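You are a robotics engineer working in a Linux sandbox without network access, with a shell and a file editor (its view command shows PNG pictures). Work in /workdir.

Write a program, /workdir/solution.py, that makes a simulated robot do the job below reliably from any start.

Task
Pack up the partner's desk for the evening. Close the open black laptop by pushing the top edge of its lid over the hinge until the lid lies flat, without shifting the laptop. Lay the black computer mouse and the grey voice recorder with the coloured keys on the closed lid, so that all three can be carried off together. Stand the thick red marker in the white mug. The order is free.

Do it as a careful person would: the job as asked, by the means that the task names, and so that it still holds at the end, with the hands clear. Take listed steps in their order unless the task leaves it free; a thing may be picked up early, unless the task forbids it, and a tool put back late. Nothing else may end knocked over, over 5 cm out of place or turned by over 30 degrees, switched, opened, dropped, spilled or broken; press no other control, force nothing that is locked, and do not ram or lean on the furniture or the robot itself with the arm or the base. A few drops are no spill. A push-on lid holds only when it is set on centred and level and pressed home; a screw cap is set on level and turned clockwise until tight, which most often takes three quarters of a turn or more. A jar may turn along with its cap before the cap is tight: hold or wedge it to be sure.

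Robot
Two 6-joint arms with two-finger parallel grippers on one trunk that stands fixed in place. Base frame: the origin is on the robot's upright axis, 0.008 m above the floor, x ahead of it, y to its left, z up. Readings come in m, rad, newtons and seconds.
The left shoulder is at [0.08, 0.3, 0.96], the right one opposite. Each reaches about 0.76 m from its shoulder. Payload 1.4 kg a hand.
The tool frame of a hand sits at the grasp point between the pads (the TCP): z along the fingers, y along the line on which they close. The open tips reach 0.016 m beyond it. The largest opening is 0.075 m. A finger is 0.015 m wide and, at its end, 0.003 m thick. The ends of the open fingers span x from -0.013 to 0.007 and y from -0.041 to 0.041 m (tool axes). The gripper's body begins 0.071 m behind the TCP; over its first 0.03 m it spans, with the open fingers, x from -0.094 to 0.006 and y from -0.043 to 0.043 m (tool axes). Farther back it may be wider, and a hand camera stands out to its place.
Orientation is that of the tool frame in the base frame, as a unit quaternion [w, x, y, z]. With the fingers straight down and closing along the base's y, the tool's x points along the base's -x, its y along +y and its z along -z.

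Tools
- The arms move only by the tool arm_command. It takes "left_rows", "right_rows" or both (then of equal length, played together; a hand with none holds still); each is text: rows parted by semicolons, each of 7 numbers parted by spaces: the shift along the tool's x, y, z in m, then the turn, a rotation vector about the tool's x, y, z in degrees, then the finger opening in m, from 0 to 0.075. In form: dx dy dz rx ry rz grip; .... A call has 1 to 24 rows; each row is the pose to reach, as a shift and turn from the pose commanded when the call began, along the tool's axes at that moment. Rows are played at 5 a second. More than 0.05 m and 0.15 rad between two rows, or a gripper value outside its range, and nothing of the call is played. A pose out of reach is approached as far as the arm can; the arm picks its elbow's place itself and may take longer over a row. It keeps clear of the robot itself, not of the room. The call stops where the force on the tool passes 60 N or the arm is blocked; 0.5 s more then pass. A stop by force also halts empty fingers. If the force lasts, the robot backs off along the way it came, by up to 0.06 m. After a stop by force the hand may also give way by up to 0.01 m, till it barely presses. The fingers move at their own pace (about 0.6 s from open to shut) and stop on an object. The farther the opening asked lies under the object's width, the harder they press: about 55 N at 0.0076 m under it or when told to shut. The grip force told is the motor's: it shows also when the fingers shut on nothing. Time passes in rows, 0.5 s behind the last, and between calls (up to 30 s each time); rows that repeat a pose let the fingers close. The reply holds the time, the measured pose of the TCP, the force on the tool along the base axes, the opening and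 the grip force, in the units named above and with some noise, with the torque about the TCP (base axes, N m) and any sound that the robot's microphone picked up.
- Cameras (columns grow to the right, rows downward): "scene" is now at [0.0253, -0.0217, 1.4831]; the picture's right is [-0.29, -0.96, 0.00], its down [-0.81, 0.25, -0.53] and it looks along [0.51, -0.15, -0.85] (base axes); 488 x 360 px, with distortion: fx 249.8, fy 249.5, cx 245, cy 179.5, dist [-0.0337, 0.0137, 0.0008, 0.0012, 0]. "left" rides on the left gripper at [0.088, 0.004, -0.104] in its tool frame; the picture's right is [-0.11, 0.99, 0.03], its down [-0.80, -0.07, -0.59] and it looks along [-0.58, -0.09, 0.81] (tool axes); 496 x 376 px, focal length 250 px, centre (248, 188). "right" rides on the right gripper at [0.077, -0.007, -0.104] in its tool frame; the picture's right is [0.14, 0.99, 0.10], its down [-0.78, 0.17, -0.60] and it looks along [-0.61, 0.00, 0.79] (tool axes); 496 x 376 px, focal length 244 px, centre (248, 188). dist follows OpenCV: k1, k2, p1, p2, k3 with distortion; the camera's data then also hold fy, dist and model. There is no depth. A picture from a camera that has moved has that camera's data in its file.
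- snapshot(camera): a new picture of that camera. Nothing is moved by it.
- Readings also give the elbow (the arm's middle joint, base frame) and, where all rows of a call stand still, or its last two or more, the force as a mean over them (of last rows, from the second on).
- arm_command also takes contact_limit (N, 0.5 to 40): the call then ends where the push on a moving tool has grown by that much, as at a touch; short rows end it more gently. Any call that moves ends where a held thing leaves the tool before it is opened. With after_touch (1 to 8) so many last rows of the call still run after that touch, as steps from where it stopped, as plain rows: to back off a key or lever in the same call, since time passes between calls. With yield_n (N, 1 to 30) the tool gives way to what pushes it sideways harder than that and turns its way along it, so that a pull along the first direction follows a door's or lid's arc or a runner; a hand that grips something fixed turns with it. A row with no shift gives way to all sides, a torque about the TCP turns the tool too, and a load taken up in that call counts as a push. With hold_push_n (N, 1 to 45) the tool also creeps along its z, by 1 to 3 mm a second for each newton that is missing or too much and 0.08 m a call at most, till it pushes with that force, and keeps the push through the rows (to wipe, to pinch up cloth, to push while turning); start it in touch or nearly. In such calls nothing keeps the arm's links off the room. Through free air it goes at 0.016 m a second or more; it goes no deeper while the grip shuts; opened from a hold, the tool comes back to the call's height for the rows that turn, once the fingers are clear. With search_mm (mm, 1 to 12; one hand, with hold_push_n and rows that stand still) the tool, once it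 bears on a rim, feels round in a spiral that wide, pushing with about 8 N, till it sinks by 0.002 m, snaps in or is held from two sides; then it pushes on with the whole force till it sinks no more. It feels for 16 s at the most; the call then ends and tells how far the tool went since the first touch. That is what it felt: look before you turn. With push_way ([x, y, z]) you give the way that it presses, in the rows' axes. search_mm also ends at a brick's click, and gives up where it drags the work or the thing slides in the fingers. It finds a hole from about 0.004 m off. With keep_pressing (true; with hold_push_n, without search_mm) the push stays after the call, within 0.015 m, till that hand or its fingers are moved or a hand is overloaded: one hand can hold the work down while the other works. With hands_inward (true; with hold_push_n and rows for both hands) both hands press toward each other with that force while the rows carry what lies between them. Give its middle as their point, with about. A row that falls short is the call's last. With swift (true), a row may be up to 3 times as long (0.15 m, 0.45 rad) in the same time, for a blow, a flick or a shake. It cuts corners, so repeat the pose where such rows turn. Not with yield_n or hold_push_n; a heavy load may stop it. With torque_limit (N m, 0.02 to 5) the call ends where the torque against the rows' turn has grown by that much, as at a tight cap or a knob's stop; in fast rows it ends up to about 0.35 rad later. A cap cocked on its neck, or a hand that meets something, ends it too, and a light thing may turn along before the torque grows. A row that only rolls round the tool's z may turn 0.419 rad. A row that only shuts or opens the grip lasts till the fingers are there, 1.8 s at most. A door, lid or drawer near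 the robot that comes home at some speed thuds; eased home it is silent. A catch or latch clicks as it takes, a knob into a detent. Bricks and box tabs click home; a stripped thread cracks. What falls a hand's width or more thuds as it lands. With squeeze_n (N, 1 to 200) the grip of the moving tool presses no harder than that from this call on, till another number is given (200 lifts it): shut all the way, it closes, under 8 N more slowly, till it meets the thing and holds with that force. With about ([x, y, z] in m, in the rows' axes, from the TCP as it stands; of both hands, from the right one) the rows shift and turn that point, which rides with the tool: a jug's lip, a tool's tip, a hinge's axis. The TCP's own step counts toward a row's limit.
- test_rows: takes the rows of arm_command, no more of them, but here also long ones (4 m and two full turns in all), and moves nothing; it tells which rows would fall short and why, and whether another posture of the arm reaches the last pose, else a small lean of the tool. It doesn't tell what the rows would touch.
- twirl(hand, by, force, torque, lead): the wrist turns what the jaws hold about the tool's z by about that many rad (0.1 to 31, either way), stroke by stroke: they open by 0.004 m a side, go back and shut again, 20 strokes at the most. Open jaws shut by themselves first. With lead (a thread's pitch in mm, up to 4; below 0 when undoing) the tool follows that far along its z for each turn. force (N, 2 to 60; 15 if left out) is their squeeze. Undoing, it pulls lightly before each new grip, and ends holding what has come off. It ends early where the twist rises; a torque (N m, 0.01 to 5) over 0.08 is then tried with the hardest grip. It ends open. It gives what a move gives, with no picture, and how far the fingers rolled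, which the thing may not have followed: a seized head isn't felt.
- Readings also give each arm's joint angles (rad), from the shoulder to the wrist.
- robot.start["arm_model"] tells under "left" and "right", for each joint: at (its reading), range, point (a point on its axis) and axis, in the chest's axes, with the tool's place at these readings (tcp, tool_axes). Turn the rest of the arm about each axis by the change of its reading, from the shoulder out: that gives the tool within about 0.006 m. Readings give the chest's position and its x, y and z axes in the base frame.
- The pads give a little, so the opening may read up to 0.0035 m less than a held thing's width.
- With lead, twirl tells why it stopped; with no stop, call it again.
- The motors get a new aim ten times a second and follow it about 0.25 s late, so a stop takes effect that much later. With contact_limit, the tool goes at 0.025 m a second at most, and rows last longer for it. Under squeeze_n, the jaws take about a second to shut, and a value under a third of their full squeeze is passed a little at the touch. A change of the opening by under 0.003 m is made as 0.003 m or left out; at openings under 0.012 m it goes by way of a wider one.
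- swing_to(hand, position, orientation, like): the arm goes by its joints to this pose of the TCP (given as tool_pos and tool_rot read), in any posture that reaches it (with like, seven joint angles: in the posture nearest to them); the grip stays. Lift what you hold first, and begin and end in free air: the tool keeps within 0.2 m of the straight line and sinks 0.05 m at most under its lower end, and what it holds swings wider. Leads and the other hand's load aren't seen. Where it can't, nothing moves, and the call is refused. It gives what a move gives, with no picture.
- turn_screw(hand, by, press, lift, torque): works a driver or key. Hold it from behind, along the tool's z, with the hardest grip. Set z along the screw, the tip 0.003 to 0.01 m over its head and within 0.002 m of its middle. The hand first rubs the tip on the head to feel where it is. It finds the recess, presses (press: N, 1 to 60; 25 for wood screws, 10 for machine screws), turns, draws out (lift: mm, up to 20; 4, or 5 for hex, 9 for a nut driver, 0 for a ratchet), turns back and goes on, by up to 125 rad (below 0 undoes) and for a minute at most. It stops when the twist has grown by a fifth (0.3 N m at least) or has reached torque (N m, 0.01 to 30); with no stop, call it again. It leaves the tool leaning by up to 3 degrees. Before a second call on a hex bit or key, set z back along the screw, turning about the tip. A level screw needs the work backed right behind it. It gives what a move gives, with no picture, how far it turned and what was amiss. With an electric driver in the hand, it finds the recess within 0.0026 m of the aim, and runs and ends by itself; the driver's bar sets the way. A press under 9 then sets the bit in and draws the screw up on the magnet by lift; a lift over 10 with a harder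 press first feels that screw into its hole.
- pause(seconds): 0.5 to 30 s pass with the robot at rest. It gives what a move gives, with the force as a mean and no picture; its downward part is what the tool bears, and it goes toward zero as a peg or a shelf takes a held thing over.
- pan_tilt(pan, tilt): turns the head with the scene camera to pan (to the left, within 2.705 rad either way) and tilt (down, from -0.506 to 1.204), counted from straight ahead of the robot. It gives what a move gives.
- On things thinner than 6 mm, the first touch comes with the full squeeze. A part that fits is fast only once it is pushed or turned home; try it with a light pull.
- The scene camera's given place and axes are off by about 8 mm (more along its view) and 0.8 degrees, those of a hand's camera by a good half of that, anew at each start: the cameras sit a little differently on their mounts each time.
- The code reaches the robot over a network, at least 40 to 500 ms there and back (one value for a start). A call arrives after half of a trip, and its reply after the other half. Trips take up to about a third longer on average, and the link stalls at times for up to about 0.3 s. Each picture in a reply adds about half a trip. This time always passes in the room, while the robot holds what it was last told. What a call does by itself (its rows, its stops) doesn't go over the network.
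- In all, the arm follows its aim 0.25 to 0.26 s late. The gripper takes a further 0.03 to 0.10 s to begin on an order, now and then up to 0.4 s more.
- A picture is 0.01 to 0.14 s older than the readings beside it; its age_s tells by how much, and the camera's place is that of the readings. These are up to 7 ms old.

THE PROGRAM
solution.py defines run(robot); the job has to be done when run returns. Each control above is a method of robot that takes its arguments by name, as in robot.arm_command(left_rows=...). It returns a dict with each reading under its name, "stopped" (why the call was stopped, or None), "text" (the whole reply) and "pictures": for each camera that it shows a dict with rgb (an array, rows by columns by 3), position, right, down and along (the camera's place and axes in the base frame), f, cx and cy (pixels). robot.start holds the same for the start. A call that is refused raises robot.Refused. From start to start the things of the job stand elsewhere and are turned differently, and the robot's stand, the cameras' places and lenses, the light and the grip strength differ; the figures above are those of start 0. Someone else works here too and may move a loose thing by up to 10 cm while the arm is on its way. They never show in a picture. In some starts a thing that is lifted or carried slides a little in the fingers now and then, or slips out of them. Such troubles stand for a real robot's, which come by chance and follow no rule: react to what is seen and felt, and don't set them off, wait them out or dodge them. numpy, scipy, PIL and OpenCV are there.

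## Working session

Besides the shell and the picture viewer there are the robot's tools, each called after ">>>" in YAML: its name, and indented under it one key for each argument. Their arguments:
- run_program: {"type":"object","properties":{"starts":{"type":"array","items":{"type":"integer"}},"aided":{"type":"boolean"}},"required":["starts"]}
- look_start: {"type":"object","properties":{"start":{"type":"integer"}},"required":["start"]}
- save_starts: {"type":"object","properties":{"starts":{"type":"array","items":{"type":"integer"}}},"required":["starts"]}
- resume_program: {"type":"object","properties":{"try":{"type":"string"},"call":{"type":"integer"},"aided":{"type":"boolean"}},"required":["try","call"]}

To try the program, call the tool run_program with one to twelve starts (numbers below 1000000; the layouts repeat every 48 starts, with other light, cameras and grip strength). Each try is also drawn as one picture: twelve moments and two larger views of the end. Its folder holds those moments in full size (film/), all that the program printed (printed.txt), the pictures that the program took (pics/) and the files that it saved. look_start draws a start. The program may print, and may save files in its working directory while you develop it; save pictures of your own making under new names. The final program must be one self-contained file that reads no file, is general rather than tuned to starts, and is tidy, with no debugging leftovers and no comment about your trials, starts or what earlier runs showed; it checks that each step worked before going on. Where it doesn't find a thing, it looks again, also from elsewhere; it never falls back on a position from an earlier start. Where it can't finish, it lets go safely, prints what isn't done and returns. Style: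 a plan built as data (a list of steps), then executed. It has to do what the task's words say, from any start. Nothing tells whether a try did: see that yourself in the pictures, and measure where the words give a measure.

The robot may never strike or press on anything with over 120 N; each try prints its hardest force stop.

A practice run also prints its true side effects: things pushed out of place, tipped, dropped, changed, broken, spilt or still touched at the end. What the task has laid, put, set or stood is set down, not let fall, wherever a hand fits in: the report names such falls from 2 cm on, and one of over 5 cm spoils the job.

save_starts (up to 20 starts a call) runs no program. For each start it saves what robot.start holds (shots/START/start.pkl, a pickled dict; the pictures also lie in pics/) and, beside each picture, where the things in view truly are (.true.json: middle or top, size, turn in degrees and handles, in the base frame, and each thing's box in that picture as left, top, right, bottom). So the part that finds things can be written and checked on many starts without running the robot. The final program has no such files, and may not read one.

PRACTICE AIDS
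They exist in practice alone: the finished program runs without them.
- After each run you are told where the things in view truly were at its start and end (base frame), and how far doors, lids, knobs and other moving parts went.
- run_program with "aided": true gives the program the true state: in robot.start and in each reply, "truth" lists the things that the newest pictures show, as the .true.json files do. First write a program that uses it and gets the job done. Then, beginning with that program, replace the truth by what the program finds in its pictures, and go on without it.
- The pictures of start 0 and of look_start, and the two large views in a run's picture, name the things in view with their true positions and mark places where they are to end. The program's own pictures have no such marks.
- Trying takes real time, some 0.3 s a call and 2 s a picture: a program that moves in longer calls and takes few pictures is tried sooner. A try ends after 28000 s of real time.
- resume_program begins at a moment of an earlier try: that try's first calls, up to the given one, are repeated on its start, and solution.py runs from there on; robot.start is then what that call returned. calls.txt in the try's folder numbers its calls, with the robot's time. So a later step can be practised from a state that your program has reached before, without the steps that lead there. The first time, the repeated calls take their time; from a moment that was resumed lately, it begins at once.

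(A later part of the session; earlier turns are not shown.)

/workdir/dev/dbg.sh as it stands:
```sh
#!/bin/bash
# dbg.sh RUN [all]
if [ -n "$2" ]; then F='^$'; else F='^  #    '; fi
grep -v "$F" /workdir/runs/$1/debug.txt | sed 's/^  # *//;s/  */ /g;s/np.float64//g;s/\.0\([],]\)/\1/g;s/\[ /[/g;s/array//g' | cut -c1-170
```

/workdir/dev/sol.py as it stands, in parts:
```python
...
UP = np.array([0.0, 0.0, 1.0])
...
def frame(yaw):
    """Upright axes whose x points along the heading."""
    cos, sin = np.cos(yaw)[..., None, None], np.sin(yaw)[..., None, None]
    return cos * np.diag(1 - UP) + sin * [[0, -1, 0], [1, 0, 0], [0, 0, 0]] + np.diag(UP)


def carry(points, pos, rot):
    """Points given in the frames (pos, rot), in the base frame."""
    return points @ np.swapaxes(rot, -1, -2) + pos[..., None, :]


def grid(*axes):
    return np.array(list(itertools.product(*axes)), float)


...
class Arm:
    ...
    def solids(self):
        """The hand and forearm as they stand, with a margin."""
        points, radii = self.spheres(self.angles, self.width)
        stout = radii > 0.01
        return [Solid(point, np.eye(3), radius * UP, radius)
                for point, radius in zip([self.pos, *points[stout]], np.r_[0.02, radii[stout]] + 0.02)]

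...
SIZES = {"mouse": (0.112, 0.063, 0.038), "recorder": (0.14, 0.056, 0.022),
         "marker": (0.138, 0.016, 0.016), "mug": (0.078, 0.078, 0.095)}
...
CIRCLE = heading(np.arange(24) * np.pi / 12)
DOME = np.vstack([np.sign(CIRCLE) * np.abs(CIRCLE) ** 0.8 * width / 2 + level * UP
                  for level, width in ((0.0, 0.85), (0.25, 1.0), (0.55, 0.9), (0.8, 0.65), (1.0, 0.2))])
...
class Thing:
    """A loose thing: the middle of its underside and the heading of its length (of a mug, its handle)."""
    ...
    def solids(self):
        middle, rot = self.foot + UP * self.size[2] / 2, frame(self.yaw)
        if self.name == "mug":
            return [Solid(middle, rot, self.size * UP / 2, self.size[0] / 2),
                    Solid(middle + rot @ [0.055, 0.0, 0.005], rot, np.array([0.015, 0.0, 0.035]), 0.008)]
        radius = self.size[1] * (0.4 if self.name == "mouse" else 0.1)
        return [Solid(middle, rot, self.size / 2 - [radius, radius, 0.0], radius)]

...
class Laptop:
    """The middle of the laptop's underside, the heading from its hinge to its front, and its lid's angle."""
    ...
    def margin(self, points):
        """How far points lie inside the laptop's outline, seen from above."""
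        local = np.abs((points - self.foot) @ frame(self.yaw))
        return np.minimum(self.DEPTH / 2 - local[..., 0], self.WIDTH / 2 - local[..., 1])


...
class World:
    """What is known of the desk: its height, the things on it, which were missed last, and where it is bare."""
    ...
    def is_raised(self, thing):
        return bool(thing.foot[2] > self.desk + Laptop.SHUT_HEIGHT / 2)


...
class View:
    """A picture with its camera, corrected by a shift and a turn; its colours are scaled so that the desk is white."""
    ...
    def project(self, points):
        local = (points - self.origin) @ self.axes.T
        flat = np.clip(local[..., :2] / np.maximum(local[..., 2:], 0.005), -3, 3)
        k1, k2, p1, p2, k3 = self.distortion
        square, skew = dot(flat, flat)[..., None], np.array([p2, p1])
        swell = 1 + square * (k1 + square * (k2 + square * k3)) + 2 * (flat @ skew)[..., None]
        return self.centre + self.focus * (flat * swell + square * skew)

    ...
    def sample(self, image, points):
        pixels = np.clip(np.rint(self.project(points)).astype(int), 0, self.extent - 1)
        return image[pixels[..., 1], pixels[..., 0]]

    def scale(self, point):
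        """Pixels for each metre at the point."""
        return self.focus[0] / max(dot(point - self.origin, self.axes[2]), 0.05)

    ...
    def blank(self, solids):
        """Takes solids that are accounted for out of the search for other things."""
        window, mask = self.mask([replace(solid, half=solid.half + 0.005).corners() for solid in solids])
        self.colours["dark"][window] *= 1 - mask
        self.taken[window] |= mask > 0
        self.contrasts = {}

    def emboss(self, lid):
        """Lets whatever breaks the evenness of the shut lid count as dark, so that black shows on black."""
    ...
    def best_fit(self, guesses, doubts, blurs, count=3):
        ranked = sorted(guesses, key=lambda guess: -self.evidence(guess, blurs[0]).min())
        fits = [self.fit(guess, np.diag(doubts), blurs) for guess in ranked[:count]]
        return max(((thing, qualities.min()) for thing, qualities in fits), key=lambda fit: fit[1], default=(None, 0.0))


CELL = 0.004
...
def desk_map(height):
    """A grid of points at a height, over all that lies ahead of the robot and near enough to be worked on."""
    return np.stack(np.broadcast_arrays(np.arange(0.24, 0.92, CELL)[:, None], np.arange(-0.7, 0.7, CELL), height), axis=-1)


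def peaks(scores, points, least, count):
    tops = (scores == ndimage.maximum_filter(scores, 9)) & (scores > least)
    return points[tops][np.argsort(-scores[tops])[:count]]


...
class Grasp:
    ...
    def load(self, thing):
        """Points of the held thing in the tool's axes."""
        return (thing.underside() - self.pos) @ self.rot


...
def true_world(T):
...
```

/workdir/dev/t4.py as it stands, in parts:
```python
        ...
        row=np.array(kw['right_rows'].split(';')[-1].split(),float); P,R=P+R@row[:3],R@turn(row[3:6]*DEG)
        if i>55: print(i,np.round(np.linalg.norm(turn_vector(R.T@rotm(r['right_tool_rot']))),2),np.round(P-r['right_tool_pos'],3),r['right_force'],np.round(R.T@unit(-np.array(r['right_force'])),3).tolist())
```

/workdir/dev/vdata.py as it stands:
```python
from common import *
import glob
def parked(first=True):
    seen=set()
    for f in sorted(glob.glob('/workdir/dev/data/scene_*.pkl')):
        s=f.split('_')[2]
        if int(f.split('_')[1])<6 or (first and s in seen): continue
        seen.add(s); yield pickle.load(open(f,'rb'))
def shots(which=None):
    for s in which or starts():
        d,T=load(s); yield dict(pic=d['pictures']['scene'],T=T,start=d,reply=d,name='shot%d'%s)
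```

>>> run_program:
  starts: [2,4,6,12,14,15,18,19]
  aided: true

```text
start 2: the program ran to its end; ended at 336 s after 264 calls; force stops 0; side effects: none; picture: runs/027_start2/film.png
truly, at the start (base frame, m): partner laptop lid middle [0.515, -0.251, 0.894], turned to 104.7 degrees (shut 0.0, open 105.0); computer mouse middle [0.642, 0.13, 0.775], turned -171.0 degrees; partner laptop middle [0.664, -0.223, 0.764], turned 101.0 degrees; voice recorder middle [0.464, 0.117, 0.767], turned 85.0 degrees; marker middle [0.509, 0.232, 0.765], turned -73.0 degrees; mug middle [0.605, 0.26, 0.804], turned 138.0 degrees; voice recorder record key middle [0.468, 0.117, 0.78], slid to -0.0 (shut 0.0, open 0.002); voice recorder stop key middle [0.49, 0.115, 0.78], slid to -0.0 (shut 0.0, open 0.002); voice recorder play key middle [0.512, 0.113, 0.78], slid to -0.0 (shut 0.0, open 0.002); partner laptop power key middle [0.542, -0.094, 0.771], slid to -0.0 (shut 0.0, open 0.002); partner laptop print key middle [0.594, -0.084, 0.771], slid to -0.0 (shut 0.0, open 0.002)
truly, at the end (base frame, m): partner laptop lid middle [0.665, -0.223, 0.778], turned to -0.0 degrees (shut 0.0, open 105.0); computer mouse middle [0.68, -0.301, 0.8], turned 102.0 degrees; partner laptop middle [0.664, -0.224, 0.764], turned 100.0 degrees; voice recorder middle [0.662, -0.121, 0.792], turned 103.0 degrees; marker middle [0.617, 0.243, 0.832], turned 97.0 degrees; mug middle [0.609, 0.26, 0.804], turned 138.0 degrees
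truly, parts that move: partner laptop lid turns from 0 (shut) to 105 (open) degrees: 104.7 at the start, -0 to 104.7 on the way, -0 at the end; voice recorder record key slides from 0 (shut) to 2 (open) mm: -0 at the start, -0 to -0 on the way, -0 at the end; voice recorder stop key slides from 0 (shut) to 2 (open) mm: -0 at the start, -0 to -0 on the way, -0 at the end; voice recorder play key slides from 0 (shut) to 2 (open) mm: -0 at the start, -0 to -0 on the way, -0 at the end; partner laptop power key slides from 0 (shut) to 2 (open) mm: -0 at the start, -0 to -0 on the way, -0 at the end; partner laptop print key slides from 0 (shut) to 2 (open) mm: -0 at the start, -0 to -0 on the way, -0 at the end
The desk is packed up.

start 4: the program ran to its end; ended at 472 s after 377 calls; force stops 0; side effects: none; picture: runs/027_start4/film.png
truly, at the start (base frame, m): partner laptop lid middle [0.682, -0.181, 0.898], turned to 101.5 degrees (shut 0.0, open 105.0); computer mouse middle [0.642, 0.173, 0.776], turned 101.0 degrees; partner laptop middle [0.536, -0.175, 0.766], turned -92.0 degrees; voice recorder middle [0.458, 0.126, 0.769], turned 97.0 degrees; marker middle [0.517, 0.249, 0.767], turned -71.0 degrees; mug middle [0.624, 0.305, 0.806], turned 178.0 degrees; partner laptop print key middle [0.574, -0.326, 0.772], slid to -0.0 (shut 0.0, open 0.002); voice recorder record key middle [0.462, 0.127, 0.782], slid to -0.0 (shut 0.0, open 0.002); voice recorder stop key middle [0.483, 0.13, 0.782], slid to -0.0 (shut 0.0, open 0.002); voice recorder play key middle [0.505, 0.132, 0.782], slid to -0.0 (shut 0.0, open 0.002); partner laptop power key middle [0.628, -0.328, 0.772], slid to -0.0 (shut 0.0, open 0.002)
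truly, at the end (base frame, m): partner laptop lid middle [0.535, -0.175, 0.78], turned to -0.0 degrees (shut 0.0, open 105.0); computer mouse middle [0.533, -0.215, 0.8], turned 72.0 degrees; partner laptop middle [0.536, -0.176, 0.766], turned -92.0 degrees; voice recorder middle [0.558, -0.09, 0.794], turned 87.0 degrees; marker middle [0.636, 0.302, 0.834], turned -32.0 degrees; mug middle [0.624, 0.305, 0.806], turned 178.0 degrees
truly, parts that move: partner laptop lid turns from 0 (shut) to 105 (open) degrees: 101.5 at the start, -0 to 101.5 on the way, -0 at the end; partner laptop print key slides from 0 (shut) to 2 (open) mm: -0 at the start, -0 to -0 on the way, -0 at the end; voice recorder record key slides from 0 (shut) to 2 (open) mm: -0 at the start, -0 to -0 on the way, -0 at the end; voice recorder stop key slides from 0 (shut) to 2 (open) mm: -0 at the start, -0 to -0 on the way, -0 at the end; voice recorder play key slides from 0 (shut) to 2 (open) mm: -0 at the start, -0 to -0 on the way, -0 at the end; partner laptop power key slides from 0 (shut) to 2 (open) mm: -0 at the start, -0 to -0 on the way, -0 at the end
Setback: stopped in row 8 (right hand): the arm was blocked (hand on something outside); the commanded pose is now the measured one
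The desk is packed up.

start 6: the program ran to its end; ended at 396 s after 252 calls; force stops 0; side effects: none; picture: runs/027_start6/film.png
truly, at the start (base frame, m): partner laptop lid middle [0.564, -0.341, 0.893], turned to 105.0 degrees (shut 0.0, open 105.0); computer mouse middle [0.634, 0.069, 0.773], turned 165.0 degrees; partner laptop middle [0.54, -0.19, 0.762], turned -171.0 degrees; voice recorder middle [0.468, 0.071, 0.766], turned 104.0 degrees; marker middle [0.492, 0.277, 0.764], turned 90.0 degrees; mug middle [0.656, 0.206, 0.802], turned 92.0 degrees; voice recorder record key middle [0.472, 0.071, 0.779], slid to -0.0 (shut 0.0, open 0.002); voice recorder stop key middle [0.493, 0.077, 0.779], slid to -0.0 (shut 0.0, open 0.002); voice recorder play key middle [0.514, 0.082, 0.779], slid to -0.0 (shut 0.0, open 0.002); partner laptop power key middle [0.408, -0.309, 0.769], slid to -0.0 (shut 0.0, open 0.002); partner laptop print key middle [0.399, -0.256, 0.769], slid to -0.0 (shut 0.0, open 0.002); mobile phone middle [0.538, -0.817, 0.759], turned -86.0 degrees; summons sheet middle [0.791, 0.449, 0.755], its own corners [[0.631, 0.535, 0.756], [0.657, 0.327, 0.756], [0.951, 0.363, 0.756], [0.926, 0.571, 0.755]], 100% lying open
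truly, at the end (base frame, m): partner laptop lid middle [0.54, -0.189, 0.776], turned to -0.0 degrees (shut 0.0, open 105.0); computer mouse middle [0.434, -0.206, 0.798], turned -173.0 degrees; partner laptop middle [0.54, -0.19, 0.762], turned -171.0 degrees; voice recorder middle [0.58, -0.189, 0.79], turned 142.0 degrees; marker middle [0.662, 0.187, 0.831], turned -140.0 degrees; mug middle [0.67, 0.202, 0.802], turned 92.0 degrees
truly, parts that move: partner laptop lid turns from 0 (shut) to 105 (open) degrees: 105 at the start, 0 to 105 on the way, -0 at the end; voice recorder record key slides from 0 (shut) to 2 (open) mm: -0 at the start, -0 to -0 on the way, -0 at the end; voice recorder stop key slides from 0 (shut) to 2 (open) mm: -0 at the start, -0 to -0 on the way, -0 at the end; voice recorder play key slides from 0 (shut) to 2 (open) mm: -0 at the start, -0 to -0 on the way, -0 at the end; partner laptop power key slides from 0 (shut) to 2 (open) mm: -0 at the start, -0 to -0 on the way, -0 at the end; partner laptop print key slides from 0 (shut) to 2 (open) mm: -0 at the start, -0 to -0 on the way, -0 at the end
Setback: the mouse is no longer where it was seen
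The desk is packed up.

start 12: the program ran to its end; ended at 390 s after 265 calls; force stops 0; side effects: none; picture: runs/027_start12/film.png
truly, at the start (base frame, m): partner laptop lid middle [0.563, -0.264, 0.897], turned to 105.0 degrees (shut 0.0, open 105.0); computer mouse middle [0.611, 0.129, 0.777], turned -12.0 degrees; partner laptop middle [0.544, -0.112, 0.767], turned -173.0 degrees; voice recorder middle [0.472, 0.114, 0.77], turned 34.0 degrees; marker middle [0.425, 0.328, 0.768], turned 86.0 degrees; mug middle [0.589, 0.285, 0.807], turned 20.0 degrees; partner laptop power key middle [0.408, -0.227, 0.773], slid to -0.0 (shut 0.0, open 0.002); voice recorder record key middle [0.475, 0.111, 0.783], slid to -0.0 (shut 0.0, open 0.002); voice recorder stop key middle [0.487, 0.092, 0.783], slid to -0.0 (shut 0.0, open 0.002); partner laptop print key middle [0.401, -0.174, 0.773], slid to -0.0 (shut 0.0, open 0.002); voice recorder play key middle [0.499, 0.074, 0.783], slid to -0.0 (shut 0.0, open 0.002); summons sheet middle [0.744, 0.496, 0.759], its own corners [[0.577, 0.568, 0.76], [0.621, 0.362, 0.76], [0.911, 0.425, 0.76], [0.867, 0.63, 0.759]], 100% lying open
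truly, at the end (base frame, m): partner laptop lid middle [0.544, -0.111, 0.781], turned to -0.0 degrees (shut 0.0, open 105.0); computer mouse middle [0.577, -0.108, 0.801], turned -79.0 degrees; partner laptop middle [0.544, -0.112, 0.767], turned -173.0 degrees; voice recorder middle [0.44, -0.119, 0.795], turned 10.0 degrees; marker middle [0.576, 0.276, 0.835], turned -138.0 degrees; mug middle [0.59, 0.285, 0.807], turned 20.0 degrees; voice recorder play key middle [0.448, -0.166, 0.807], slid to -0.0 (shut 0.0, open 0.002); voice recorder stop key middle [0.444, -0.144, 0.807], slid to -0.0 (shut 0.0, open 0.002); voice recorder record key middle [0.44, -0.123, 0.807], slid to -0.0 (shut 0.0, open 0.002)
truly, parts that move: partner laptop lid turns from 0 (shut) to 105 (open) degrees: 105 at the start, -0 to 105 on the way, -0 at the end; partner laptop power key slides from 0 (shut) to 2 (open) mm: -0 at the start, -0 to -0 on the way, -0 at the end; voice recorder record key slides from 0 (shut) to 2 (open) mm: -0 at the start, -0 to -0 on the way, -0 at the end; voice recorder stop key slides from 0 (shut) to 2 (open) mm: -0 at the start, -0 to -0 on the way, -0 at the end; partner laptop print key slides from 0 (shut) to 2 (open) mm: -0 at the start, -0 to -0 on the way, -0 at the end; voice recorder play key slides from 0 (shut) to 2 (open) mm: -0 at the start, -0 to -0 on the way, -0 at the end
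The desk is packed up.

start 14: the program ran to its end; ended at 653 s after 393 calls; force stops 0; side effects: none; picture: runs/027_start14/film.png
truly, at the start (base frame, m): partner laptop lid middle [0.556, -0.285, 0.895], turned to 105.0 degrees (shut 0.0, open 105.0); computer mouse middle [0.603, 0.098, 0.775], turned 167.0 degrees; partner laptop middle [0.568, -0.133, 0.765], turned 175.0 degrees; voice recorder middle [0.498, 0.094, 0.768], turned -6.0 degrees; marker middle [0.495, 0.25, 0.766], turned 87.0 degrees; mug middle [0.626, 0.25, 0.805], turned -166.0 degrees; partner laptop power key middle [0.411, -0.218, 0.772], slid to -0.0 (shut 0.0, open 0.002); voice recorder record key middle [0.498, 0.09, 0.781], slid to -0.0 (shut 0.0, open 0.002); partner laptop print key middle [0.416, -0.164, 0.772], slid to -0.0 (shut 0.0, open 0.002); voice recorder stop key middle [0.496, 0.068, 0.781], slid to -0.0 (shut 0.0, open 0.002); voice recorder play key middle [0.494, 0.046, 0.781], slid to -0.0 (shut 0.0, open 0.002); summons sheet middle [0.786, 0.444, 0.758], its own corners [[0.625, 0.529, 0.758], [0.652, 0.321, 0.758], [0.947, 0.359, 0.758], [0.92, 0.568, 0.758]], 100% lying open
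truly, at the end (base frame, m): partner laptop lid middle [0.568, -0.132, 0.779], turned to -0.0 degrees (shut 0.0, open 105.0); computer mouse middle [0.509, 0.046, 0.776], turned 141.0 degrees; partner laptop middle [0.568, -0.133, 0.765], turned 175.0 degrees; voice recorder middle [0.495, -0.13, 0.793], turned 24.0 degrees; marker middle [0.636, 0.25, 0.834], turned -19.0 degrees; mug middle [0.63, 0.249, 0.805], turned -166.0 degrees; voice recorder play key middle [0.514, -0.174, 0.806], slid to -0.0 (shut 0.0, open 0.002); voice recorder stop key middle [0.505, -0.154, 0.806], slid to -0.0 (shut 0.0, open 0.002); voice recorder record key middle [0.496, -0.134, 0.806], slid to -0.0 (shut 0.0, open 0.002)
truly, parts that move: partner laptop lid turns from 0 (shut) to 105 (open) degrees: 105 at the start, -0 to 105 on the way, -0 at the end; partner laptop power key slides from 0 (shut) to 2 (open) mm: -0 at the start, -0 to -0 on the way, -0 at the end; voice recorder record key slides from 0 (shut) to 2 (open) mm: -0 at the start, -0 to -0 on the way, -0 at the end; partner laptop print key slides from 0 (shut) to 2 (open) mm: -0 at the start, -0 to -0 on the way, -0 at the end; voice recorder stop key slides from 0 (shut) to 2 (open) mm: -0 at the start, -0 to -0 on the way, -0 at the end; voice recorder play key slides from 0 (shut) to 2 (open) mm: -0 at the start, -0 to -0 on the way, -0 at the end
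Setback: the fingers did not come down on the mouse as meant
Setback: the fingers did not come down on the mouse as meant
Setback: the fingers did not come down on the mouse as meant
Setback: the fingers did not come down on the mouse as meant
Setback: the fingers did not come down on the mouse as meant
Setback: the fingers did not come down on the mouse as meant
Setback: the fingers did not come down on the mouse as meant
Not done: lay the mouse on the lid

start 15: the program ran to its end; ended at 670 s after 481 calls; force stops 0; side effects: none; picture: runs/027_start15/film.png
truly, at the start (base frame, m): partner laptop lid middle [0.519, -0.221, 0.892], turned to 101.0 degrees (shut 0.0, open 105.0); computer mouse middle [0.679, 0.148, 0.771], turned -156.0 degrees; partner laptop middle [0.656, -0.173, 0.76], turned 109.0 degrees; voice recorder middle [0.589, 0.135, 0.763], turned -8.0 degrees; marker middle [0.519, 0.171, 0.761], turned -86.0 degrees; mug middle [0.644, 0.323, 0.8], turned 28.0 degrees; partner laptop power key middle [0.515, -0.064, 0.767], slid to -0.0 (shut 0.0, open 0.002); voice recorder play key middle [0.583, 0.087, 0.776], slid to -0.0 (shut 0.0, open 0.002); partner laptop print key middle [0.566, -0.047, 0.767], slid to -0.0 (shut 0.0, open 0.002)
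truly, at the end (base frame, m): partner laptop lid middle [0.657, -0.173, 0.775], turned to 0.5 degrees (shut 0.0, open 105.0); computer mouse middle [0.646, -0.083, 0.797], turned 104.0 degrees; partner laptop middle [0.656, -0.173, 0.76], turned 109.0 degrees; voice recorder middle [0.677, -0.199, 0.789], turned 108.0 degrees; marker middle [0.608, 0.305, 0.828], turned -5.0 degrees; mug middle [0.644, 0.323, 0.8], turned 28.0 degrees
truly, parts that move: partner laptop lid turns from 0 (shut) to 105 (open) degrees: 101 at the start, 0.5 to 101 on the way, 0.5 at the end; partner laptop power key slides from 0 (shut) to 2 (open) mm: -0 at the start, -0 to -0 on the way, -0 at the end; voice recorder play key slides from 0 (shut) to 2 (open) mm: -0 at the start, -0 to -0 on the way, -0 at the end; partner laptop print key slides from 0 (shut) to 2 (open) mm: -0 at the start, -0 to -0 on the way, -0 at the end; voice recorder record key slides from 0 (shut) to 2 (open) mm: -0 at the start, -0 to -0 on the way, -0 at the end; voice recorder stop key slides from 0 (shut) to 2 (open) mm: -0 at the start, -0 to -0 on the way, -0 at the end
The desk is packed up.

start 18: the program ran to its end; ended at 709 s after 389 calls; force stops 0; side effects: none; picture: runs/027_start18/film.png
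truly, at the start (base frame, m): partner laptop lid middle [0.582, -0.452, 0.884], turned to 105.0 degrees (shut 0.0, open 105.0); computer mouse middle [0.635, 0.104, 0.766], turned -173.0 degrees; partner laptop middle [0.566, -0.3, 0.754], turned -174.0 degrees; voice recorder middle [0.474, 0.084, 0.758], turned 102.0 degrees; marker middle [0.441, 0.219, 0.756], turned -54.0 degrees; mug middle [0.586, 0.319, 0.794], turned 72.0 degrees; partner laptop power key middle [0.427, -0.411, 0.761], slid to -0.0 (shut 0.0, open 0.002); voice recorder record key middle [0.478, 0.084, 0.771], slid to -0.0 (shut 0.0, open 0.002); voice recorder stop key middle [0.5, 0.089, 0.771], slid to -0.0 (shut 0.0, open 0.002); voice recorder play key middle [0.521, 0.094, 0.771], slid to -0.0 (shut 0.0, open 0.002); partner laptop print key middle [0.422, -0.358, 0.761], slid to -0.0 (shut 0.0, open 0.002); mobile phone middle [0.528, -0.858, 0.751], turned -87.0 degrees; summons sheet middle [0.806, 0.403, 0.747], its own corners [[0.648, 0.492, 0.747], [0.669, 0.283, 0.747], [0.964, 0.314, 0.747], [0.943, 0.522, 0.747]], 100% lying open
truly, at the end (base frame, m): partner laptop lid middle [0.566, -0.299, 0.768], turned to -0.0 degrees (shut 0.0, open 105.0); computer mouse middle [0.694, 0.174, 0.766], turned -168.0 degrees; partner laptop middle [0.566, -0.3, 0.754], turned -174.0 degrees; voice recorder middle [0.611, -0.29, 0.782], turned 35.0 degrees; marker middle [0.581, 0.313, 0.817], turned 61.0 degrees; mug middle [0.586, 0.319, 0.794], turned 72.0 degrees
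truly, parts that move: partner laptop lid turns from 0 (shut) to 105 (open) degrees: 105 at the start, -0 to 105 on the way, -0 at the end; partner laptop power key slides from 0 (shut) to 2 (open) mm: -0 at the start, -0 to -0 on the way, -0 at the end; voice recorder record key slides from 0 (shut) to 2 (open) mm: -0 at the start, -0 to -0 on the way, -0 at the end; voice recorder stop key slides from 0 (shut) to 2 (open) mm: -0 at the start, -0 to -0 on the way, -0 at the end; voice recorder play key slides from 0 (shut) to 2 (open) mm: -0 at the start, -0 to -0 on the way, -0 at the end; partner laptop print key slides from 0 (shut) to 2 (open) mm: -0 at the start, -0 to -0 on the way, -0 at the end
Setback: stopped in row 7 (right hand): the held thing left the tool; the commanded pose is now the measured one
Setback: the mouse is no longer where it was seen
Setback: the mouse is not to be seen
Setback: the mouse is not to be seen
Setback: the mouse is not to be seen
Setback: the mouse is not to be seen
Setback: the mouse is not to be seen
Setback: the mouse is not to be seen
Setback: the mouse is not to be seen
Setback: the mouse is no longer where it was seen
Setback: the mouse is no longer where it was seen
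Not done: lay the mouse on the lid

start 19: the program ran to its end; ended at 547 s after 393 calls; force stops 0; side effects: none; picture: runs/027_start19/film.png
truly, at the start (base frame, m): partner laptop lid middle [0.498, -0.405, 0.887], turned to 103.9 degrees (shut 0.0, open 105.0); computer mouse middle [0.757, -0.02, 0.768], turned -4.0 degrees; partner laptop middle [0.642, -0.361, 0.756], turned 107.0 degrees; voice recorder middle [0.564, -0.034, 0.759], turned 70.0 degrees; marker middle [0.539, 0.241, 0.757], turned 68.0 degrees; mug middle [0.647, 0.152, 0.796], turned -17.0 degrees; voice recorder record key middle [0.567, -0.035, 0.772], slid to -0.0 (shut 0.0, open 0.002); voice recorder stop key middle [0.588, -0.043, 0.772], slid to -0.0 (shut 0.0, open 0.002); voice recorder play key middle [0.609, -0.05, 0.772], slid to -0.0 (shut 0.0, open 0.002)
truly, at the end (base frame, m): partner laptop lid middle [0.646, -0.357, 0.77], turned to -0.0 degrees (shut 0.0, open 105.0); computer mouse middle [0.631, -0.26, 0.793], turned -77.0 degrees; partner laptop middle [0.645, -0.357, 0.756], turned 106.0 degrees; voice recorder middle [0.654, -0.385, 0.784], turned 105.0 degrees; marker middle [0.638, 0.152, 0.818], turned 150.0 degrees; mug middle [0.647, 0.152, 0.796], turned -17.0 degrees
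truly, parts that move: partner laptop lid turns from 0 (shut) to 105 (open) degrees: 103.9 at the start, -0 to 103.9 on the way, -0 at the end; voice recorder record key slides from 0 (shut) to 2 (open) mm: -0 at the start, -0 to -0 on the way, -0 at the end; voice recorder stop key slides from 0 (shut) to 2 (open) mm: -0 at the start, -0 to -0 on the way, -0 at the end; voice recorder play key slides from 0 (shut) to 2 (open) mm: -0 at the start, -0 to -0 on the way, -0 at the end; partner laptop print key slides from 0 (shut) to 2 (open) mm: -0 at the start, -0 to -0 on the way, -0 at the end; partner laptop power key slides from 0 (shut) to 2 (open) mm: -0 at the start, -0 to -0 on the way, -0 at the end
Setback: the fingers did not come down on the mouse as meant
The desk is packed up.
```

```bash
cd /workdir/dev && ./dbg.sh 027_start14 | awk '/lay the mouse/{p=1} p{print; n++} n>48{exit}' | grep -v 'STEP\|Setback' | cut -c1-120; echo; ./dbg.sh 027_start18 a | awk '/lay the mouse/{p=1} p{print; n++} n>50{exit}' | grep -v 'STEP\|red in\|cand lap\|cand rec\|cand mar' | cut -c1-120
```

```text
drag cost -1.1061 0.8 pitch 68 shift [-100. 0.]
grasp left tilt -4 lean -22 [0.5035 0.1 0.7582]
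inspect mouse [0.61] [-2.8 1.6 3.7] -2.7 mou(-2,4,5|-5)
inspect mouse [0.6] [-1.5 3.5 3.5] -1.8 mou(-1,5,5|-4)
inspect mouse [0.56] [-1. 3.4 3.5] -2.2 mou(0,5,5|-5)
down -0.0054
survey L(-5,3,1|1 a0.0/-0.0) rec(6,6,0|4) mug(-2,0,1|6) mar(1,3,1|1) mou(4,2,7|-2)
transfer cost 2.5485 pick 2.1959 best pick 0.0
grasp right tilt 38 lean -6 [0.6396 -0.1102 0.7822]
inspect mouse [0.35] [22.6 -5.6 10.7] -0.9 mou(27,-4,18|-3)
inspect mouse [0.31] [25.2 -7. 10.6] -4.4 mou(29,-5,18|-6)
inspect mouse [0.27] [24.4 -7.5 10.7] 0.3 mou(29,-6,18|-2)
down 0.0241
survey L(-5,3,1|1 a0.0/-0.0) rec(6,6,0|5) mug(-2,0,1|6) mar(1,6,1|1) mou(4,2,7|-2)
transfer cost 3.8587 pick 2.5106 best pick 0.0
grasp right tilt 30 lean -6 [0.6151 -0.1083 0.7822]
inspect mouse [0.37] [22.9 -3.7 12.8] -1.8 mou(27,-1,20|-4)
inspect mouse [0.32] [26. -6. 11.8] -2.6 mou(30,-4,19|-5)
inspect mouse [0.29] [26.8 -3.8 9.5] -1.6 mou(31,-1,17|-4)
down 0.0263
survey L(-5,3,1|1 a0.1/-0.0) rec(6,8,0|5) mug(-2,0,1|6) mar(1,4,1|1) mou(2,5,1|-5)
transfer cost 3.9323 pick 2.7165 best pick 2.238
grasp right tilt 30 lean -6 [0.6149 -0.1086 0.7822]
inspect mouse [0.29] [26.8 -5.7 11.5] 4.7 mou(29,-1,13|-0)
inspect mouse [0.26] [29. -5.4 11.2] 3.5 mou(31,-1,12|-2)
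inspect mouse [0.25] [27.2 -1.6 9.8] 4.3 mou(30,3,11|-1)
down 0.0255
survey L(-4,3,1|1 a0.0/-0.0) rec(6,7,0|4) mug(-2,0,1|6) mar(1,6,1|1) mou(4,4,7|-5)
transfer cost 4.4349 pick 3.1887 best pick 3.1887
grasp right tilt 30 lean -6 [0.6153 -0.1088 0.7822]
inspect mouse [0.32] [27.5 -8.1 10.2] 1.9 mou(31,-4,17|-3)
inspect mouse [0.3] [28.3 -6.6 8.7] 2.9 mou(32,-3,16|-2)
inspect mouse [0.29] [28.3 -1.4 8. ] 3.4 mou(32,2,15|-1)
down 0.0228
survey L(-5,3,1|1 a0.0/-0.0) rec(5,6,0|9) mug(-2,0,1|6) mar(1,6,1|1) mou(4,2,7|-1)
marker cost 0.5747 pick 0.0
grasp left tilt 0 lean 0 None
inspect marker [0.7] [-3.2 -6.2 2.2] -0.8 mar(-2,0,3|0)
inspect marker [0.67] [-2.9 -3.8 1.3] -0.2 mar(-2,2,2|1)

drag cost -1.0065 1.1246 pitch 65 shift [-126. -34.]
grasp left tilt -9 lean -23 [0.5094 0.0708 0.7462]
snap 210 left
inspect mouse [0.49] [-7.6 0.2 0.3] -4.3 mou(-8,1,-1|-6)
snap 212 left
inspect mouse [0.42] [-7.4 2.2 0.1] -0.9 mou(-7,3,-1|-3)
snap 214 left
inspect mouse [0.2] [27.2 31.9 29.4] 4.5 mou(-32,-38,29|-2)
Setback: the mouse is no longer where it was seen
snap 217 scene
cand mug [0.98 0.56]
snap 219 scene
cand mug [0.99 0.54]
cand mouse 0.13 [0.7 0.18]
snap 221 scene
cand mug [0.99 0.54]
survey L(-5,0,-1|-0 a0.0/-0.0) rec(-2,1,-1|10) mug(0,-1,-1|8) mar(0,-2,-1|0) mou(-59,-70,-1|-7) unseen {'mouse'}
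snap 223 left
cand mug [0.97 0.52]
cand mouse 0.11 [0.43 -0.7 ]
search mouse False [[5, 6, 0], [2, -4, 0]]
snap 226 right
cand mug [0.52 0.31]
cand mouse 0.12 [0.68 0.18]
search mouse False [[22, -9, 0], [7, -49, 0]]
Setback: the mouse is not to be seen
snap 229 scene
cand mug [0.98 0.51]
```

```bash
cd /workdir/dev && python3 - <<'E'
import cv2,glob,numpy as np,pickle
f=sorted(glob.glob('/workdir/runs/027_start14/fit_*mouse*'))
a=[cv2.imread(f[k]) for k in (3,5)]
log=pickle.load(open('/workdir/runs/027_start18/log.pkl','rb'))
def pic(i): 
    p=list(log[i][2]['pictures'].values())[0]['rgb'][...,::-1]; return cv2.resize(p,(496,376))
l14=pickle.load(open('/workdir/runs/027_start14/log.pkl','rb'))
sc=[list(r['pictures'].values())[0]['rgb'][...,::-1] for n,kw,r in l14 if n=='snapshot' and kw['camera']=='scene'][-1]
cv2.imwrite('/tmp/a.png',np.vstack([np.hstack(a+[cv2.resize(sc,(496,376))]),np.hstack([pic(217),pic(223),pic(226)])]))
E
./dbg.sh 027_start14 | head -12
```

```text
STEP find the laptop
survey L(29,-8,-7|-0 a104.5/105.0) rec(32,-4,-7|2) mug(31,-4,-7|6) mar(27,-2,-7|0) mou(29,-6,-7|-1)
STEP feel the desk's height
touch cost left 2.0724 [0.456 0.404] pitch 90
tip left left [2.1 -1.7 -0. ]
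desk 0.7564 [0.757, 0.852]
tip scene left [24.8 -5.8 0. ]
touch cost right 7.5523 [0.408 0.116] pitch 78
tip right right [26.2 16.3 0. ]
desk 0.7599 [0.757, 0.852]
tip scene right None
survey L(7,1,1|-1 a102.8/105.0) rec(3,2,1|6) mug(-2,0,1|6) mar(1,6,1|1) mou(0,2,1|-1)
```

View /tmp/a.png

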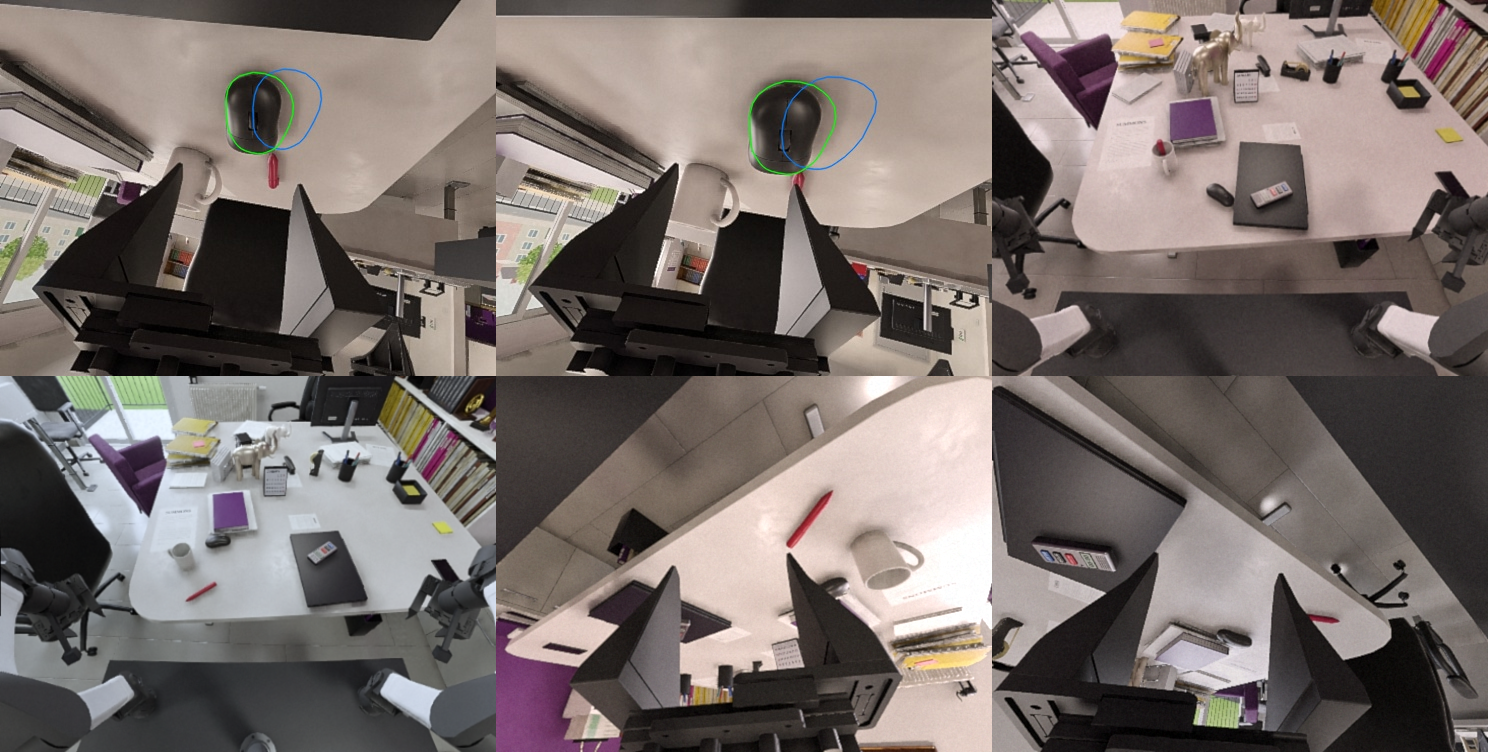

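```bash
cd /workdir/dev && ./dbg.sh 027_start14 a | grep -n -B1 '^tip' | head -12; grep -h '# tip' ../runs/02[4-7]*/debug.txt | awk '{print $3,$5,$6,$7,$8}' | tr -d '[]' | sort | awk '{printf "%s %s %s; ", substr($1,1,1),$2,$3}'; python3 - <<'E'
import cv2,glob,numpy as np,pickle
l14=pickle.load(open('/workdir/runs/027_start14/log.pkl','rb'))
sn=[(i,kw['camera'],list(r['pictures'].values())[0]['rgb'][...,::-1]) for i,(n,kw,r) in enumerate(l14) if n=='snapshot'][:5]
log=pickle.load(open('/workdir/runs/027_start18/log.pkl','rb'))
p=list(log[217][2]['pictures'].values())[0]['rgb'][...,::-1][110:204,155:279]
cv2.imwrite('/tmp/a.png',np.hstack([cv2.resize(sn[3][2],(496,376)),cv2.resize(sn[4][2],(496,376)),cv2.resize(p,(496,376),interpolation=cv2.INTER_CUBIC)]))
E
```

```text
12-snap 9 left
13:tip left left [2.1 -1.7 -0. ]
--
21-snap 16 scene
22:tip scene left [24.8 -5.8 0. ]
--
24-snap 22 right
25:tip right right [26.2 16.3 0. ]
--
33-snap 29 scene
34:tip scene right None
l 2.1 -1.7; l 2.4 6.; l 3. 2.2; l 3.4 2.5; l 4. 0.7; l -0.9 -2.3; l -1.4 -2.6; l -1.7 5.; l -2.2 4.7; l -2.9 -2.6; l -2.9 -2.6; l -2.9 1.3; l -4.1 3.4; l -4.6 -5.; l -6. -1.2; l 0.1 5.3; r 0.7 -5.1; r 2. -3.7; r 3.2 -1.9; r 4.2 -0.8; r -1.1 -4.1; r -4.1 -4.8; r -5.1 3.; r -5.4 2.7; r 0.9 8.5; r 2.2 2.5; r 26.2 16.3; r None ; s -9.7 -23.6; s 0.1 -11.1; s 0.4 -12.; s 1.3 -20.9; s 3. -3.7; s 3.4 29.9; s 6.2 -7.4; s 7.8 10.5; s 9.1 6.6; s -0.9 0.9; s -13.3 3.; s -14.1 13.5; s -14.5 -13.7; s -14.6 -13.8; s -2.6 -6.7; s -29.4 -5.2; s -3.2 8.1; s -30.4 -5.; s -4. -5.2; s -4.1 -6.2; s -5.1 -2.6; s -5.5 -3.; s -8.6 17.5; s 10. 11.5; s 16.4 8.5; s 24.8 -5.8; s 7.4 1.6; s None ; 
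```

View /tmp/a.png

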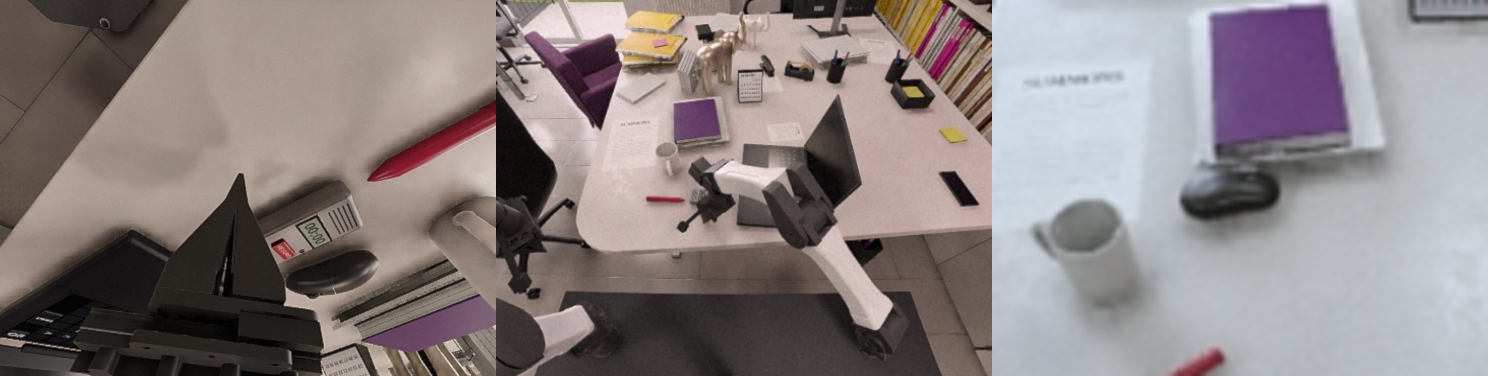

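```bash
cd /workdir/dev && cat collect.py vt5.py; python3 - <<'E'
import pickle,sol
from sol import *
log=pickle.load(open('/workdir/runs/027_start18/log.pkl','rb'))
T={}
for n,kw,r in log[:222]: T.update({t['name']:t for t in r.get('truth',[])})
w=true_world(T); t=w.things['mouse']; print(t)
for i in (217,219,221):
    view=View(log[i][2]['pictures']['scene'],np.zeros(6),w.desk,2)
    size=np.array(SIZES['mouse'])
    gs=[Thing('mouse',t.foot+d,t.yaw,size) for d in grid(np.linspace(-.03,.03,7),np.linspace(-.03,.03,7),[0])]
    th,q=view.best_fit(gs,[0.012,0.012,0,0.2,0.1],[9,4,3],1)
    ring=carry(CIRCLE*(th.size/2+0.025),th.foot+th.size*UP/2,frame(th.yaw))
    print(i,np.round(th.foot-t.foot,3),round(q,2),np.round(th.size[0]/size[0],2),np.round(view.sample(view.colours['dark'],ring),1))
E
```

```text
# collects scene / hand snapshots with truth from run logs into data/*.pkl
from common import *
import glob,os
os.makedirs('data',exist_ok=True)
for f in sorted(glob.glob('/workdir/runs/*/log.pkl')):
    run=f.split('/')[-2]
    if os.path.exists('data/'+run+'.done'): continue
    try: log=pickle.load(open(f,'rb'))
    except Exception as e: print(run,e); continue
    if not isinstance(log[0],tuple) or len(log[0])<3 or 'truth' not in log[0][2]: continue
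    T={}; last=log[0][2]; start={k:v for k,v in last.items() if k not in('truth','text')}
    start['pictures']={k:{a:b for a,b in p.items() if a!='rgb'} for k,p in start['pictures'].items()}
    for i,(n,kw,r) in enumerate(log):
        T.update({t['name']:t for t in r.get('truth',[])})
        if 'left_tool_pos' in r: last=r
        if n=='snapshot':
            c=kw['camera']
            pickle.dump(dict(pic=r['pictures'][c],T=dict(T),start=start,reply={k:v for k,v in last.items() if k not in('pictures','truth','text')},name='%s_%03d'%(run,i)),open('data/%s_%s_%03d.pkl'%(c,run,i),'wb'))
    open('data/'+run+'.done','w')
# replays the scene pictures of runs through Eyes.survey
from vdata import *
import sol,time,sys,glob
from sol import *
out=[]
sol.DEBUG=lambda *a: out.append(' '.join(str(np.round(x,2)) if not isinstance(x,str) else x.strip().replace('cand ','') for x in a))
class Rb:
    def pan_tilt(s,**k): pass
    def snapshot(s,camera): return {'pictures':{camera:s.d['pic']}}
Eyes.GLANCES=Eyes.GLANCES[:1]
for run in sys.argv[1:]:
    eyes=None
    for f in sorted(glob.glob('data/scene_%s_*.pkl'%run)):
        d=pickle.load(open(f,'rb')); sol.TRUTH.clear(); sol.TRUTH.update(d['T'])
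        if not eyes:
            r=Rb(); r.start=d['start']; eyes=Eyes(r,World(true_world(d['T']).desk))
        r.d=d; out.clear(); t=time.time()
        try: eyes.survey()
        except Setback as e: out.append(str(e))
        print(d['name'],'%.0fs'%(time.time()-t),'; '.join(out).replace('cand ',''),flush=True)
Thing(name='mouse', foot=array([0.694, 0.174, 0.747]), yaw=-1.3613568165555772, size=array([0.119, 0.068, 0.039]))
217 [0.015 0.005 0.   ] 0.35 1.03 [0.5 0.7 0.7 0.3 0.4 0.8 0.6 0.1 0.  0.  0.  0.  0.  0.  0.  0.  0.2 0.4
 0.4 0.3 0.2 0.1 0.  0.2]
219 [0.018 0.006 0.   ] 0.39 1.06 [0.4 0.6 0.5 0.7 0.6 0.5 0.6 0.  0.  0.  0.  0.  0.  0.  0.  0.  0.2 0.3
 0.4 0.4 0.2 0.  0.  0.2]
221 [0.017 0.004 0.   ] 0.33 1.11 [0.5 0.8 0.4 0.7 0.5 0.6 0.9 0.  0.  0.  0.  0.  0.  0.  0.  0.  0.3 0.5
 0.3 0.4 0.3 0.1 0.1 0.2]
```

```bash
cd /workdir/dev && python3 collect.py; ls data/scene_* | wc -l; cat > vt7.py <<'E'
# features of mouse candidates in all stored head pictures
import glob,pickle,sol,sys
from sol import *
sol.DEBUG=lambda *a: None
rows=[]
for f in sorted(glob.glob('data/scene_02[4-9]*.pkl')+glob.glob('data/scene_03*.pkl'))[::2]:
    d=pickle.load(open(f,'rb'))
    if max(-d['reply']['left_tool_pos'][2],-d['reply']['right_tool_pos'][2])>-0.95: continue
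    tw=true_world(d['T']); view=View(d['pic'],np.zeros(6),tw.desk,2)
    w=World(tw.desk); w.laptop=view.best_fit([replace(tw.laptop,foot=tw.laptop.foot+s) for s in grid([-.02,0,.02],[-.02,0,.02],[0])],[0.01,0.01,0,0.04,0.1],[12,4],1)[0]
    off=w.laptop.foot-tw.laptop.foot
    view.blank(w.laptop.solids())
    if w.laptop.looks_shut: view.emboss(w.laptop.solids()[1])
    for n in ('recorder','mug','marker'):
        if n in tw.things: view.blank(replace(tw.things[n],foot=tw.things[n].foot+off).solids()[:1])
    name='mouse'; size=np.array(SIZES[name]); colour,patch='dark',DOME
    middle=(patch.min(axis=0)+patch.max(axis=0))/2*size
    points=desk_map(w.desk+middle[2]); on=w.laptop.margin(points)>0; points[on]+=Laptop.SHUT_HEIGHT*UP
    blobs,spread=view.sample(view.colours[colour],points),np.ptp(patch*size,axis=0).max()/4/CELL
    blobs=ndimage.gaussian_filter(blobs,spread)-ndimage.gaussian_filter(blobs,2*spread)
    blur=max(round(0.6*spread*CELL*view.scale(points.mean(axis=(0,1)))),5)
    for k,spot in enumerate(peaks(blobs*(w.laptop.looks_shut|~on),points,0.02,12)):
        gs=[Thing(name,spot-frame(y)@middle,y,size) for y in np.arange(15)*np.pi/15]
        t,q=view.best_fit(gs,[0.012,0.012,0,0.2,0.1],[blur,4,3],1)
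        ring=view.sample(view.colours[colour],carry(CIRCLE*(t.size/2+0.025),t.foot+t.size*UP/2,frame(t.yaw)))
        rows.append(dict(name=d['name'],k=k,q=q,ring=ring,size=t.size[0]/size[0],foot=t.foot,true=np.linalg.norm((t.foot-off-tw.things['mouse'].foot)[:2])<0.035,lid=w.is_raised(t),dist=np.linalg.norm((t.foot-off-tw.things['mouse'].foot)[:2])))
pickle.dump(rows,open('/tmp/mouse_rows.pkl','wb'))
E
time python3 vt7.py; python3 - <<'E'
import pickle,numpy as np
R=pickle.load(open('/tmp/mouse_rows.pkl','rb'))
names={r['name'] for r in R}; print(len(names), 'without true cand:',sorted(names-{r['name'] for r in R if r['true']})[:12])
print('rank of true',np.bincount([min(r['k'] for r in R if r['true'] and r['name']==n) for n in {r['name'] for r in R if r['true']}]))
for lab,fn in [('mean',lambda r:r['ring'].mean()),('half',lambda r:0.5*r['ring'].mean()),('sq',lambda r:(r['ring']**2).mean()),('cube',lambda r:(r['ring']**3).mean()),('median',lambda r:np.median(r['ring']))]:
    sc=lambda r:r['q']-fn(r)-max(abs(r['size']-1)-0.1,0)
    best={}
    for r in R:
        if r['true']: best[r['name'],r['lid']]=max(best.get((r['name'],r['lid']),-1),sc(r))
    F=sorted([r for r in R if not r['true']],key=lambda r:-sc(r))
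    print(lab,'desk',np.round(sorted(v for k,v in best.items() if not k[1])[:24:3],2),'lid',np.round(sorted(v for k,v in best.items() if k[1])[:4],2),'false',[(float(round(sc(r),2)),np.round(r['foot'][:2],2).tolist()) for r in F[:4]])
E
```

```text
513
147 without true cand: []
rank of true [119  20   6   0   2]
mean desk [0.02 0.06 0.08 0.1  0.11 0.14 0.27 0.32] lid [0.09 0.12 0.12 0.14] false [(0.699999988079071, [0.57, -0.59]), (0.6200000047683716, [0.57, -0.59]), (0.5699999928474426, [0.58, -0.6]), (0.5, [0.58, -0.59])]
half desk [0.16 0.2  0.21 0.22 0.24 0.26 0.36 0.39] lid [0.14 0.15 0.17 0.17] false [(0.7200000286102295, [0.57, -0.59]), (0.6600000262260437, [0.57, -0.59]), (0.5899999737739563, [0.58, -0.6]), (0.5199999809265137, [0.58, -0.59])]
sq desk [0.14 0.18 0.2  0.21 0.23 0.26 0.33 0.4 ] lid [0.12 0.14 0.15 0.16] false [(0.699999988079071, [0.57, -0.59]), (0.6200000047683716, [0.57, -0.59]), (0.5699999928474426, [0.58, -0.6]), (0.5, [0.58, -0.59])]
cube desk [0.19 0.24 0.25 0.26 0.28 0.31 0.35 0.42] lid [0.14 0.14 0.15 0.17] false [(0.699999988079071, [0.57, -0.59]), (0.6200000047683716, [0.57, -0.59]), (0.5699999928474426, [0.58, -0.6]), (0.5, [0.58, -0.59])]
median desk [0.07 0.09 0.11 0.13 0.18 0.22 0.38 0.44] lid [0.14 0.17 0.18 0.2 ] false [(0.7400000095367432, [0.57, -0.59]), (0.699999988079071, [0.57, -0.59]), (0.6100000143051147, [0.58, -0.6]), (0.5899999737739563, [0.83, 0.74])]
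real	1m4.232s
user	1m4.184s
sys	0m0.316s
```

```bash
cd /workdir/dev && python3 - <<'E'
import pickle,numpy as np,cv2
from sol import *
R=pickle.load(open('/tmp/mouse_rows.pkl','rb'))
sc=lambda r:r['q']-(r['ring']**3).mean()-max(abs(r['size']-1)-0.1,0)
seen={}
for r in sorted([r for r in R if not r['true']],key=lambda r:-sc(r)):
    key=(r['name'].split('_')[1],tuple(np.round(r['foot'][:2]/0.15).astype(int)))
    if key not in seen and sc(r)>0.12: seen[key]=r
tiles=[]
for r in list(seen.values())[:24]:
    d=pickle.load(open('data/scene_%s.pkl'%r['name'],'rb')); v=View(d['pic'],np.zeros(6),0.75,1)
    u,w=np.int32(v.project(r['foot']+0.02*UP)); im=cv2.copyMakeBorder(d['pic']['rgb'][...,::-1].copy(),60,60,60,60,cv2.BORDER_CONSTANT,value=(0,0,255))
    t=cv2.resize(im[w+60-35:w+60+35,u+60-35:u+60+35],(170,170),interpolation=cv2.INTER_CUBIC)
    cv2.putText(t,'%.2f k%d %s'%(sc(r),r['k'],r['name'][9:]),(2,14),0,0.45,(0,200,0),1); cv2.putText(t,'%.2f %.2f s%.2f'%(*r['foot'][:2],r['size']),(2,164),0,0.45,(0,200,0),1); tiles.append(t)
while len(tiles)%8: tiles.append(tiles[0]*0)
cv2.imwrite('/tmp/a.png',np.vstack([np.hstack(tiles[i:i+8]) for i in range(0,len(tiles),8)]))
E
```

```text
(no output)
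```

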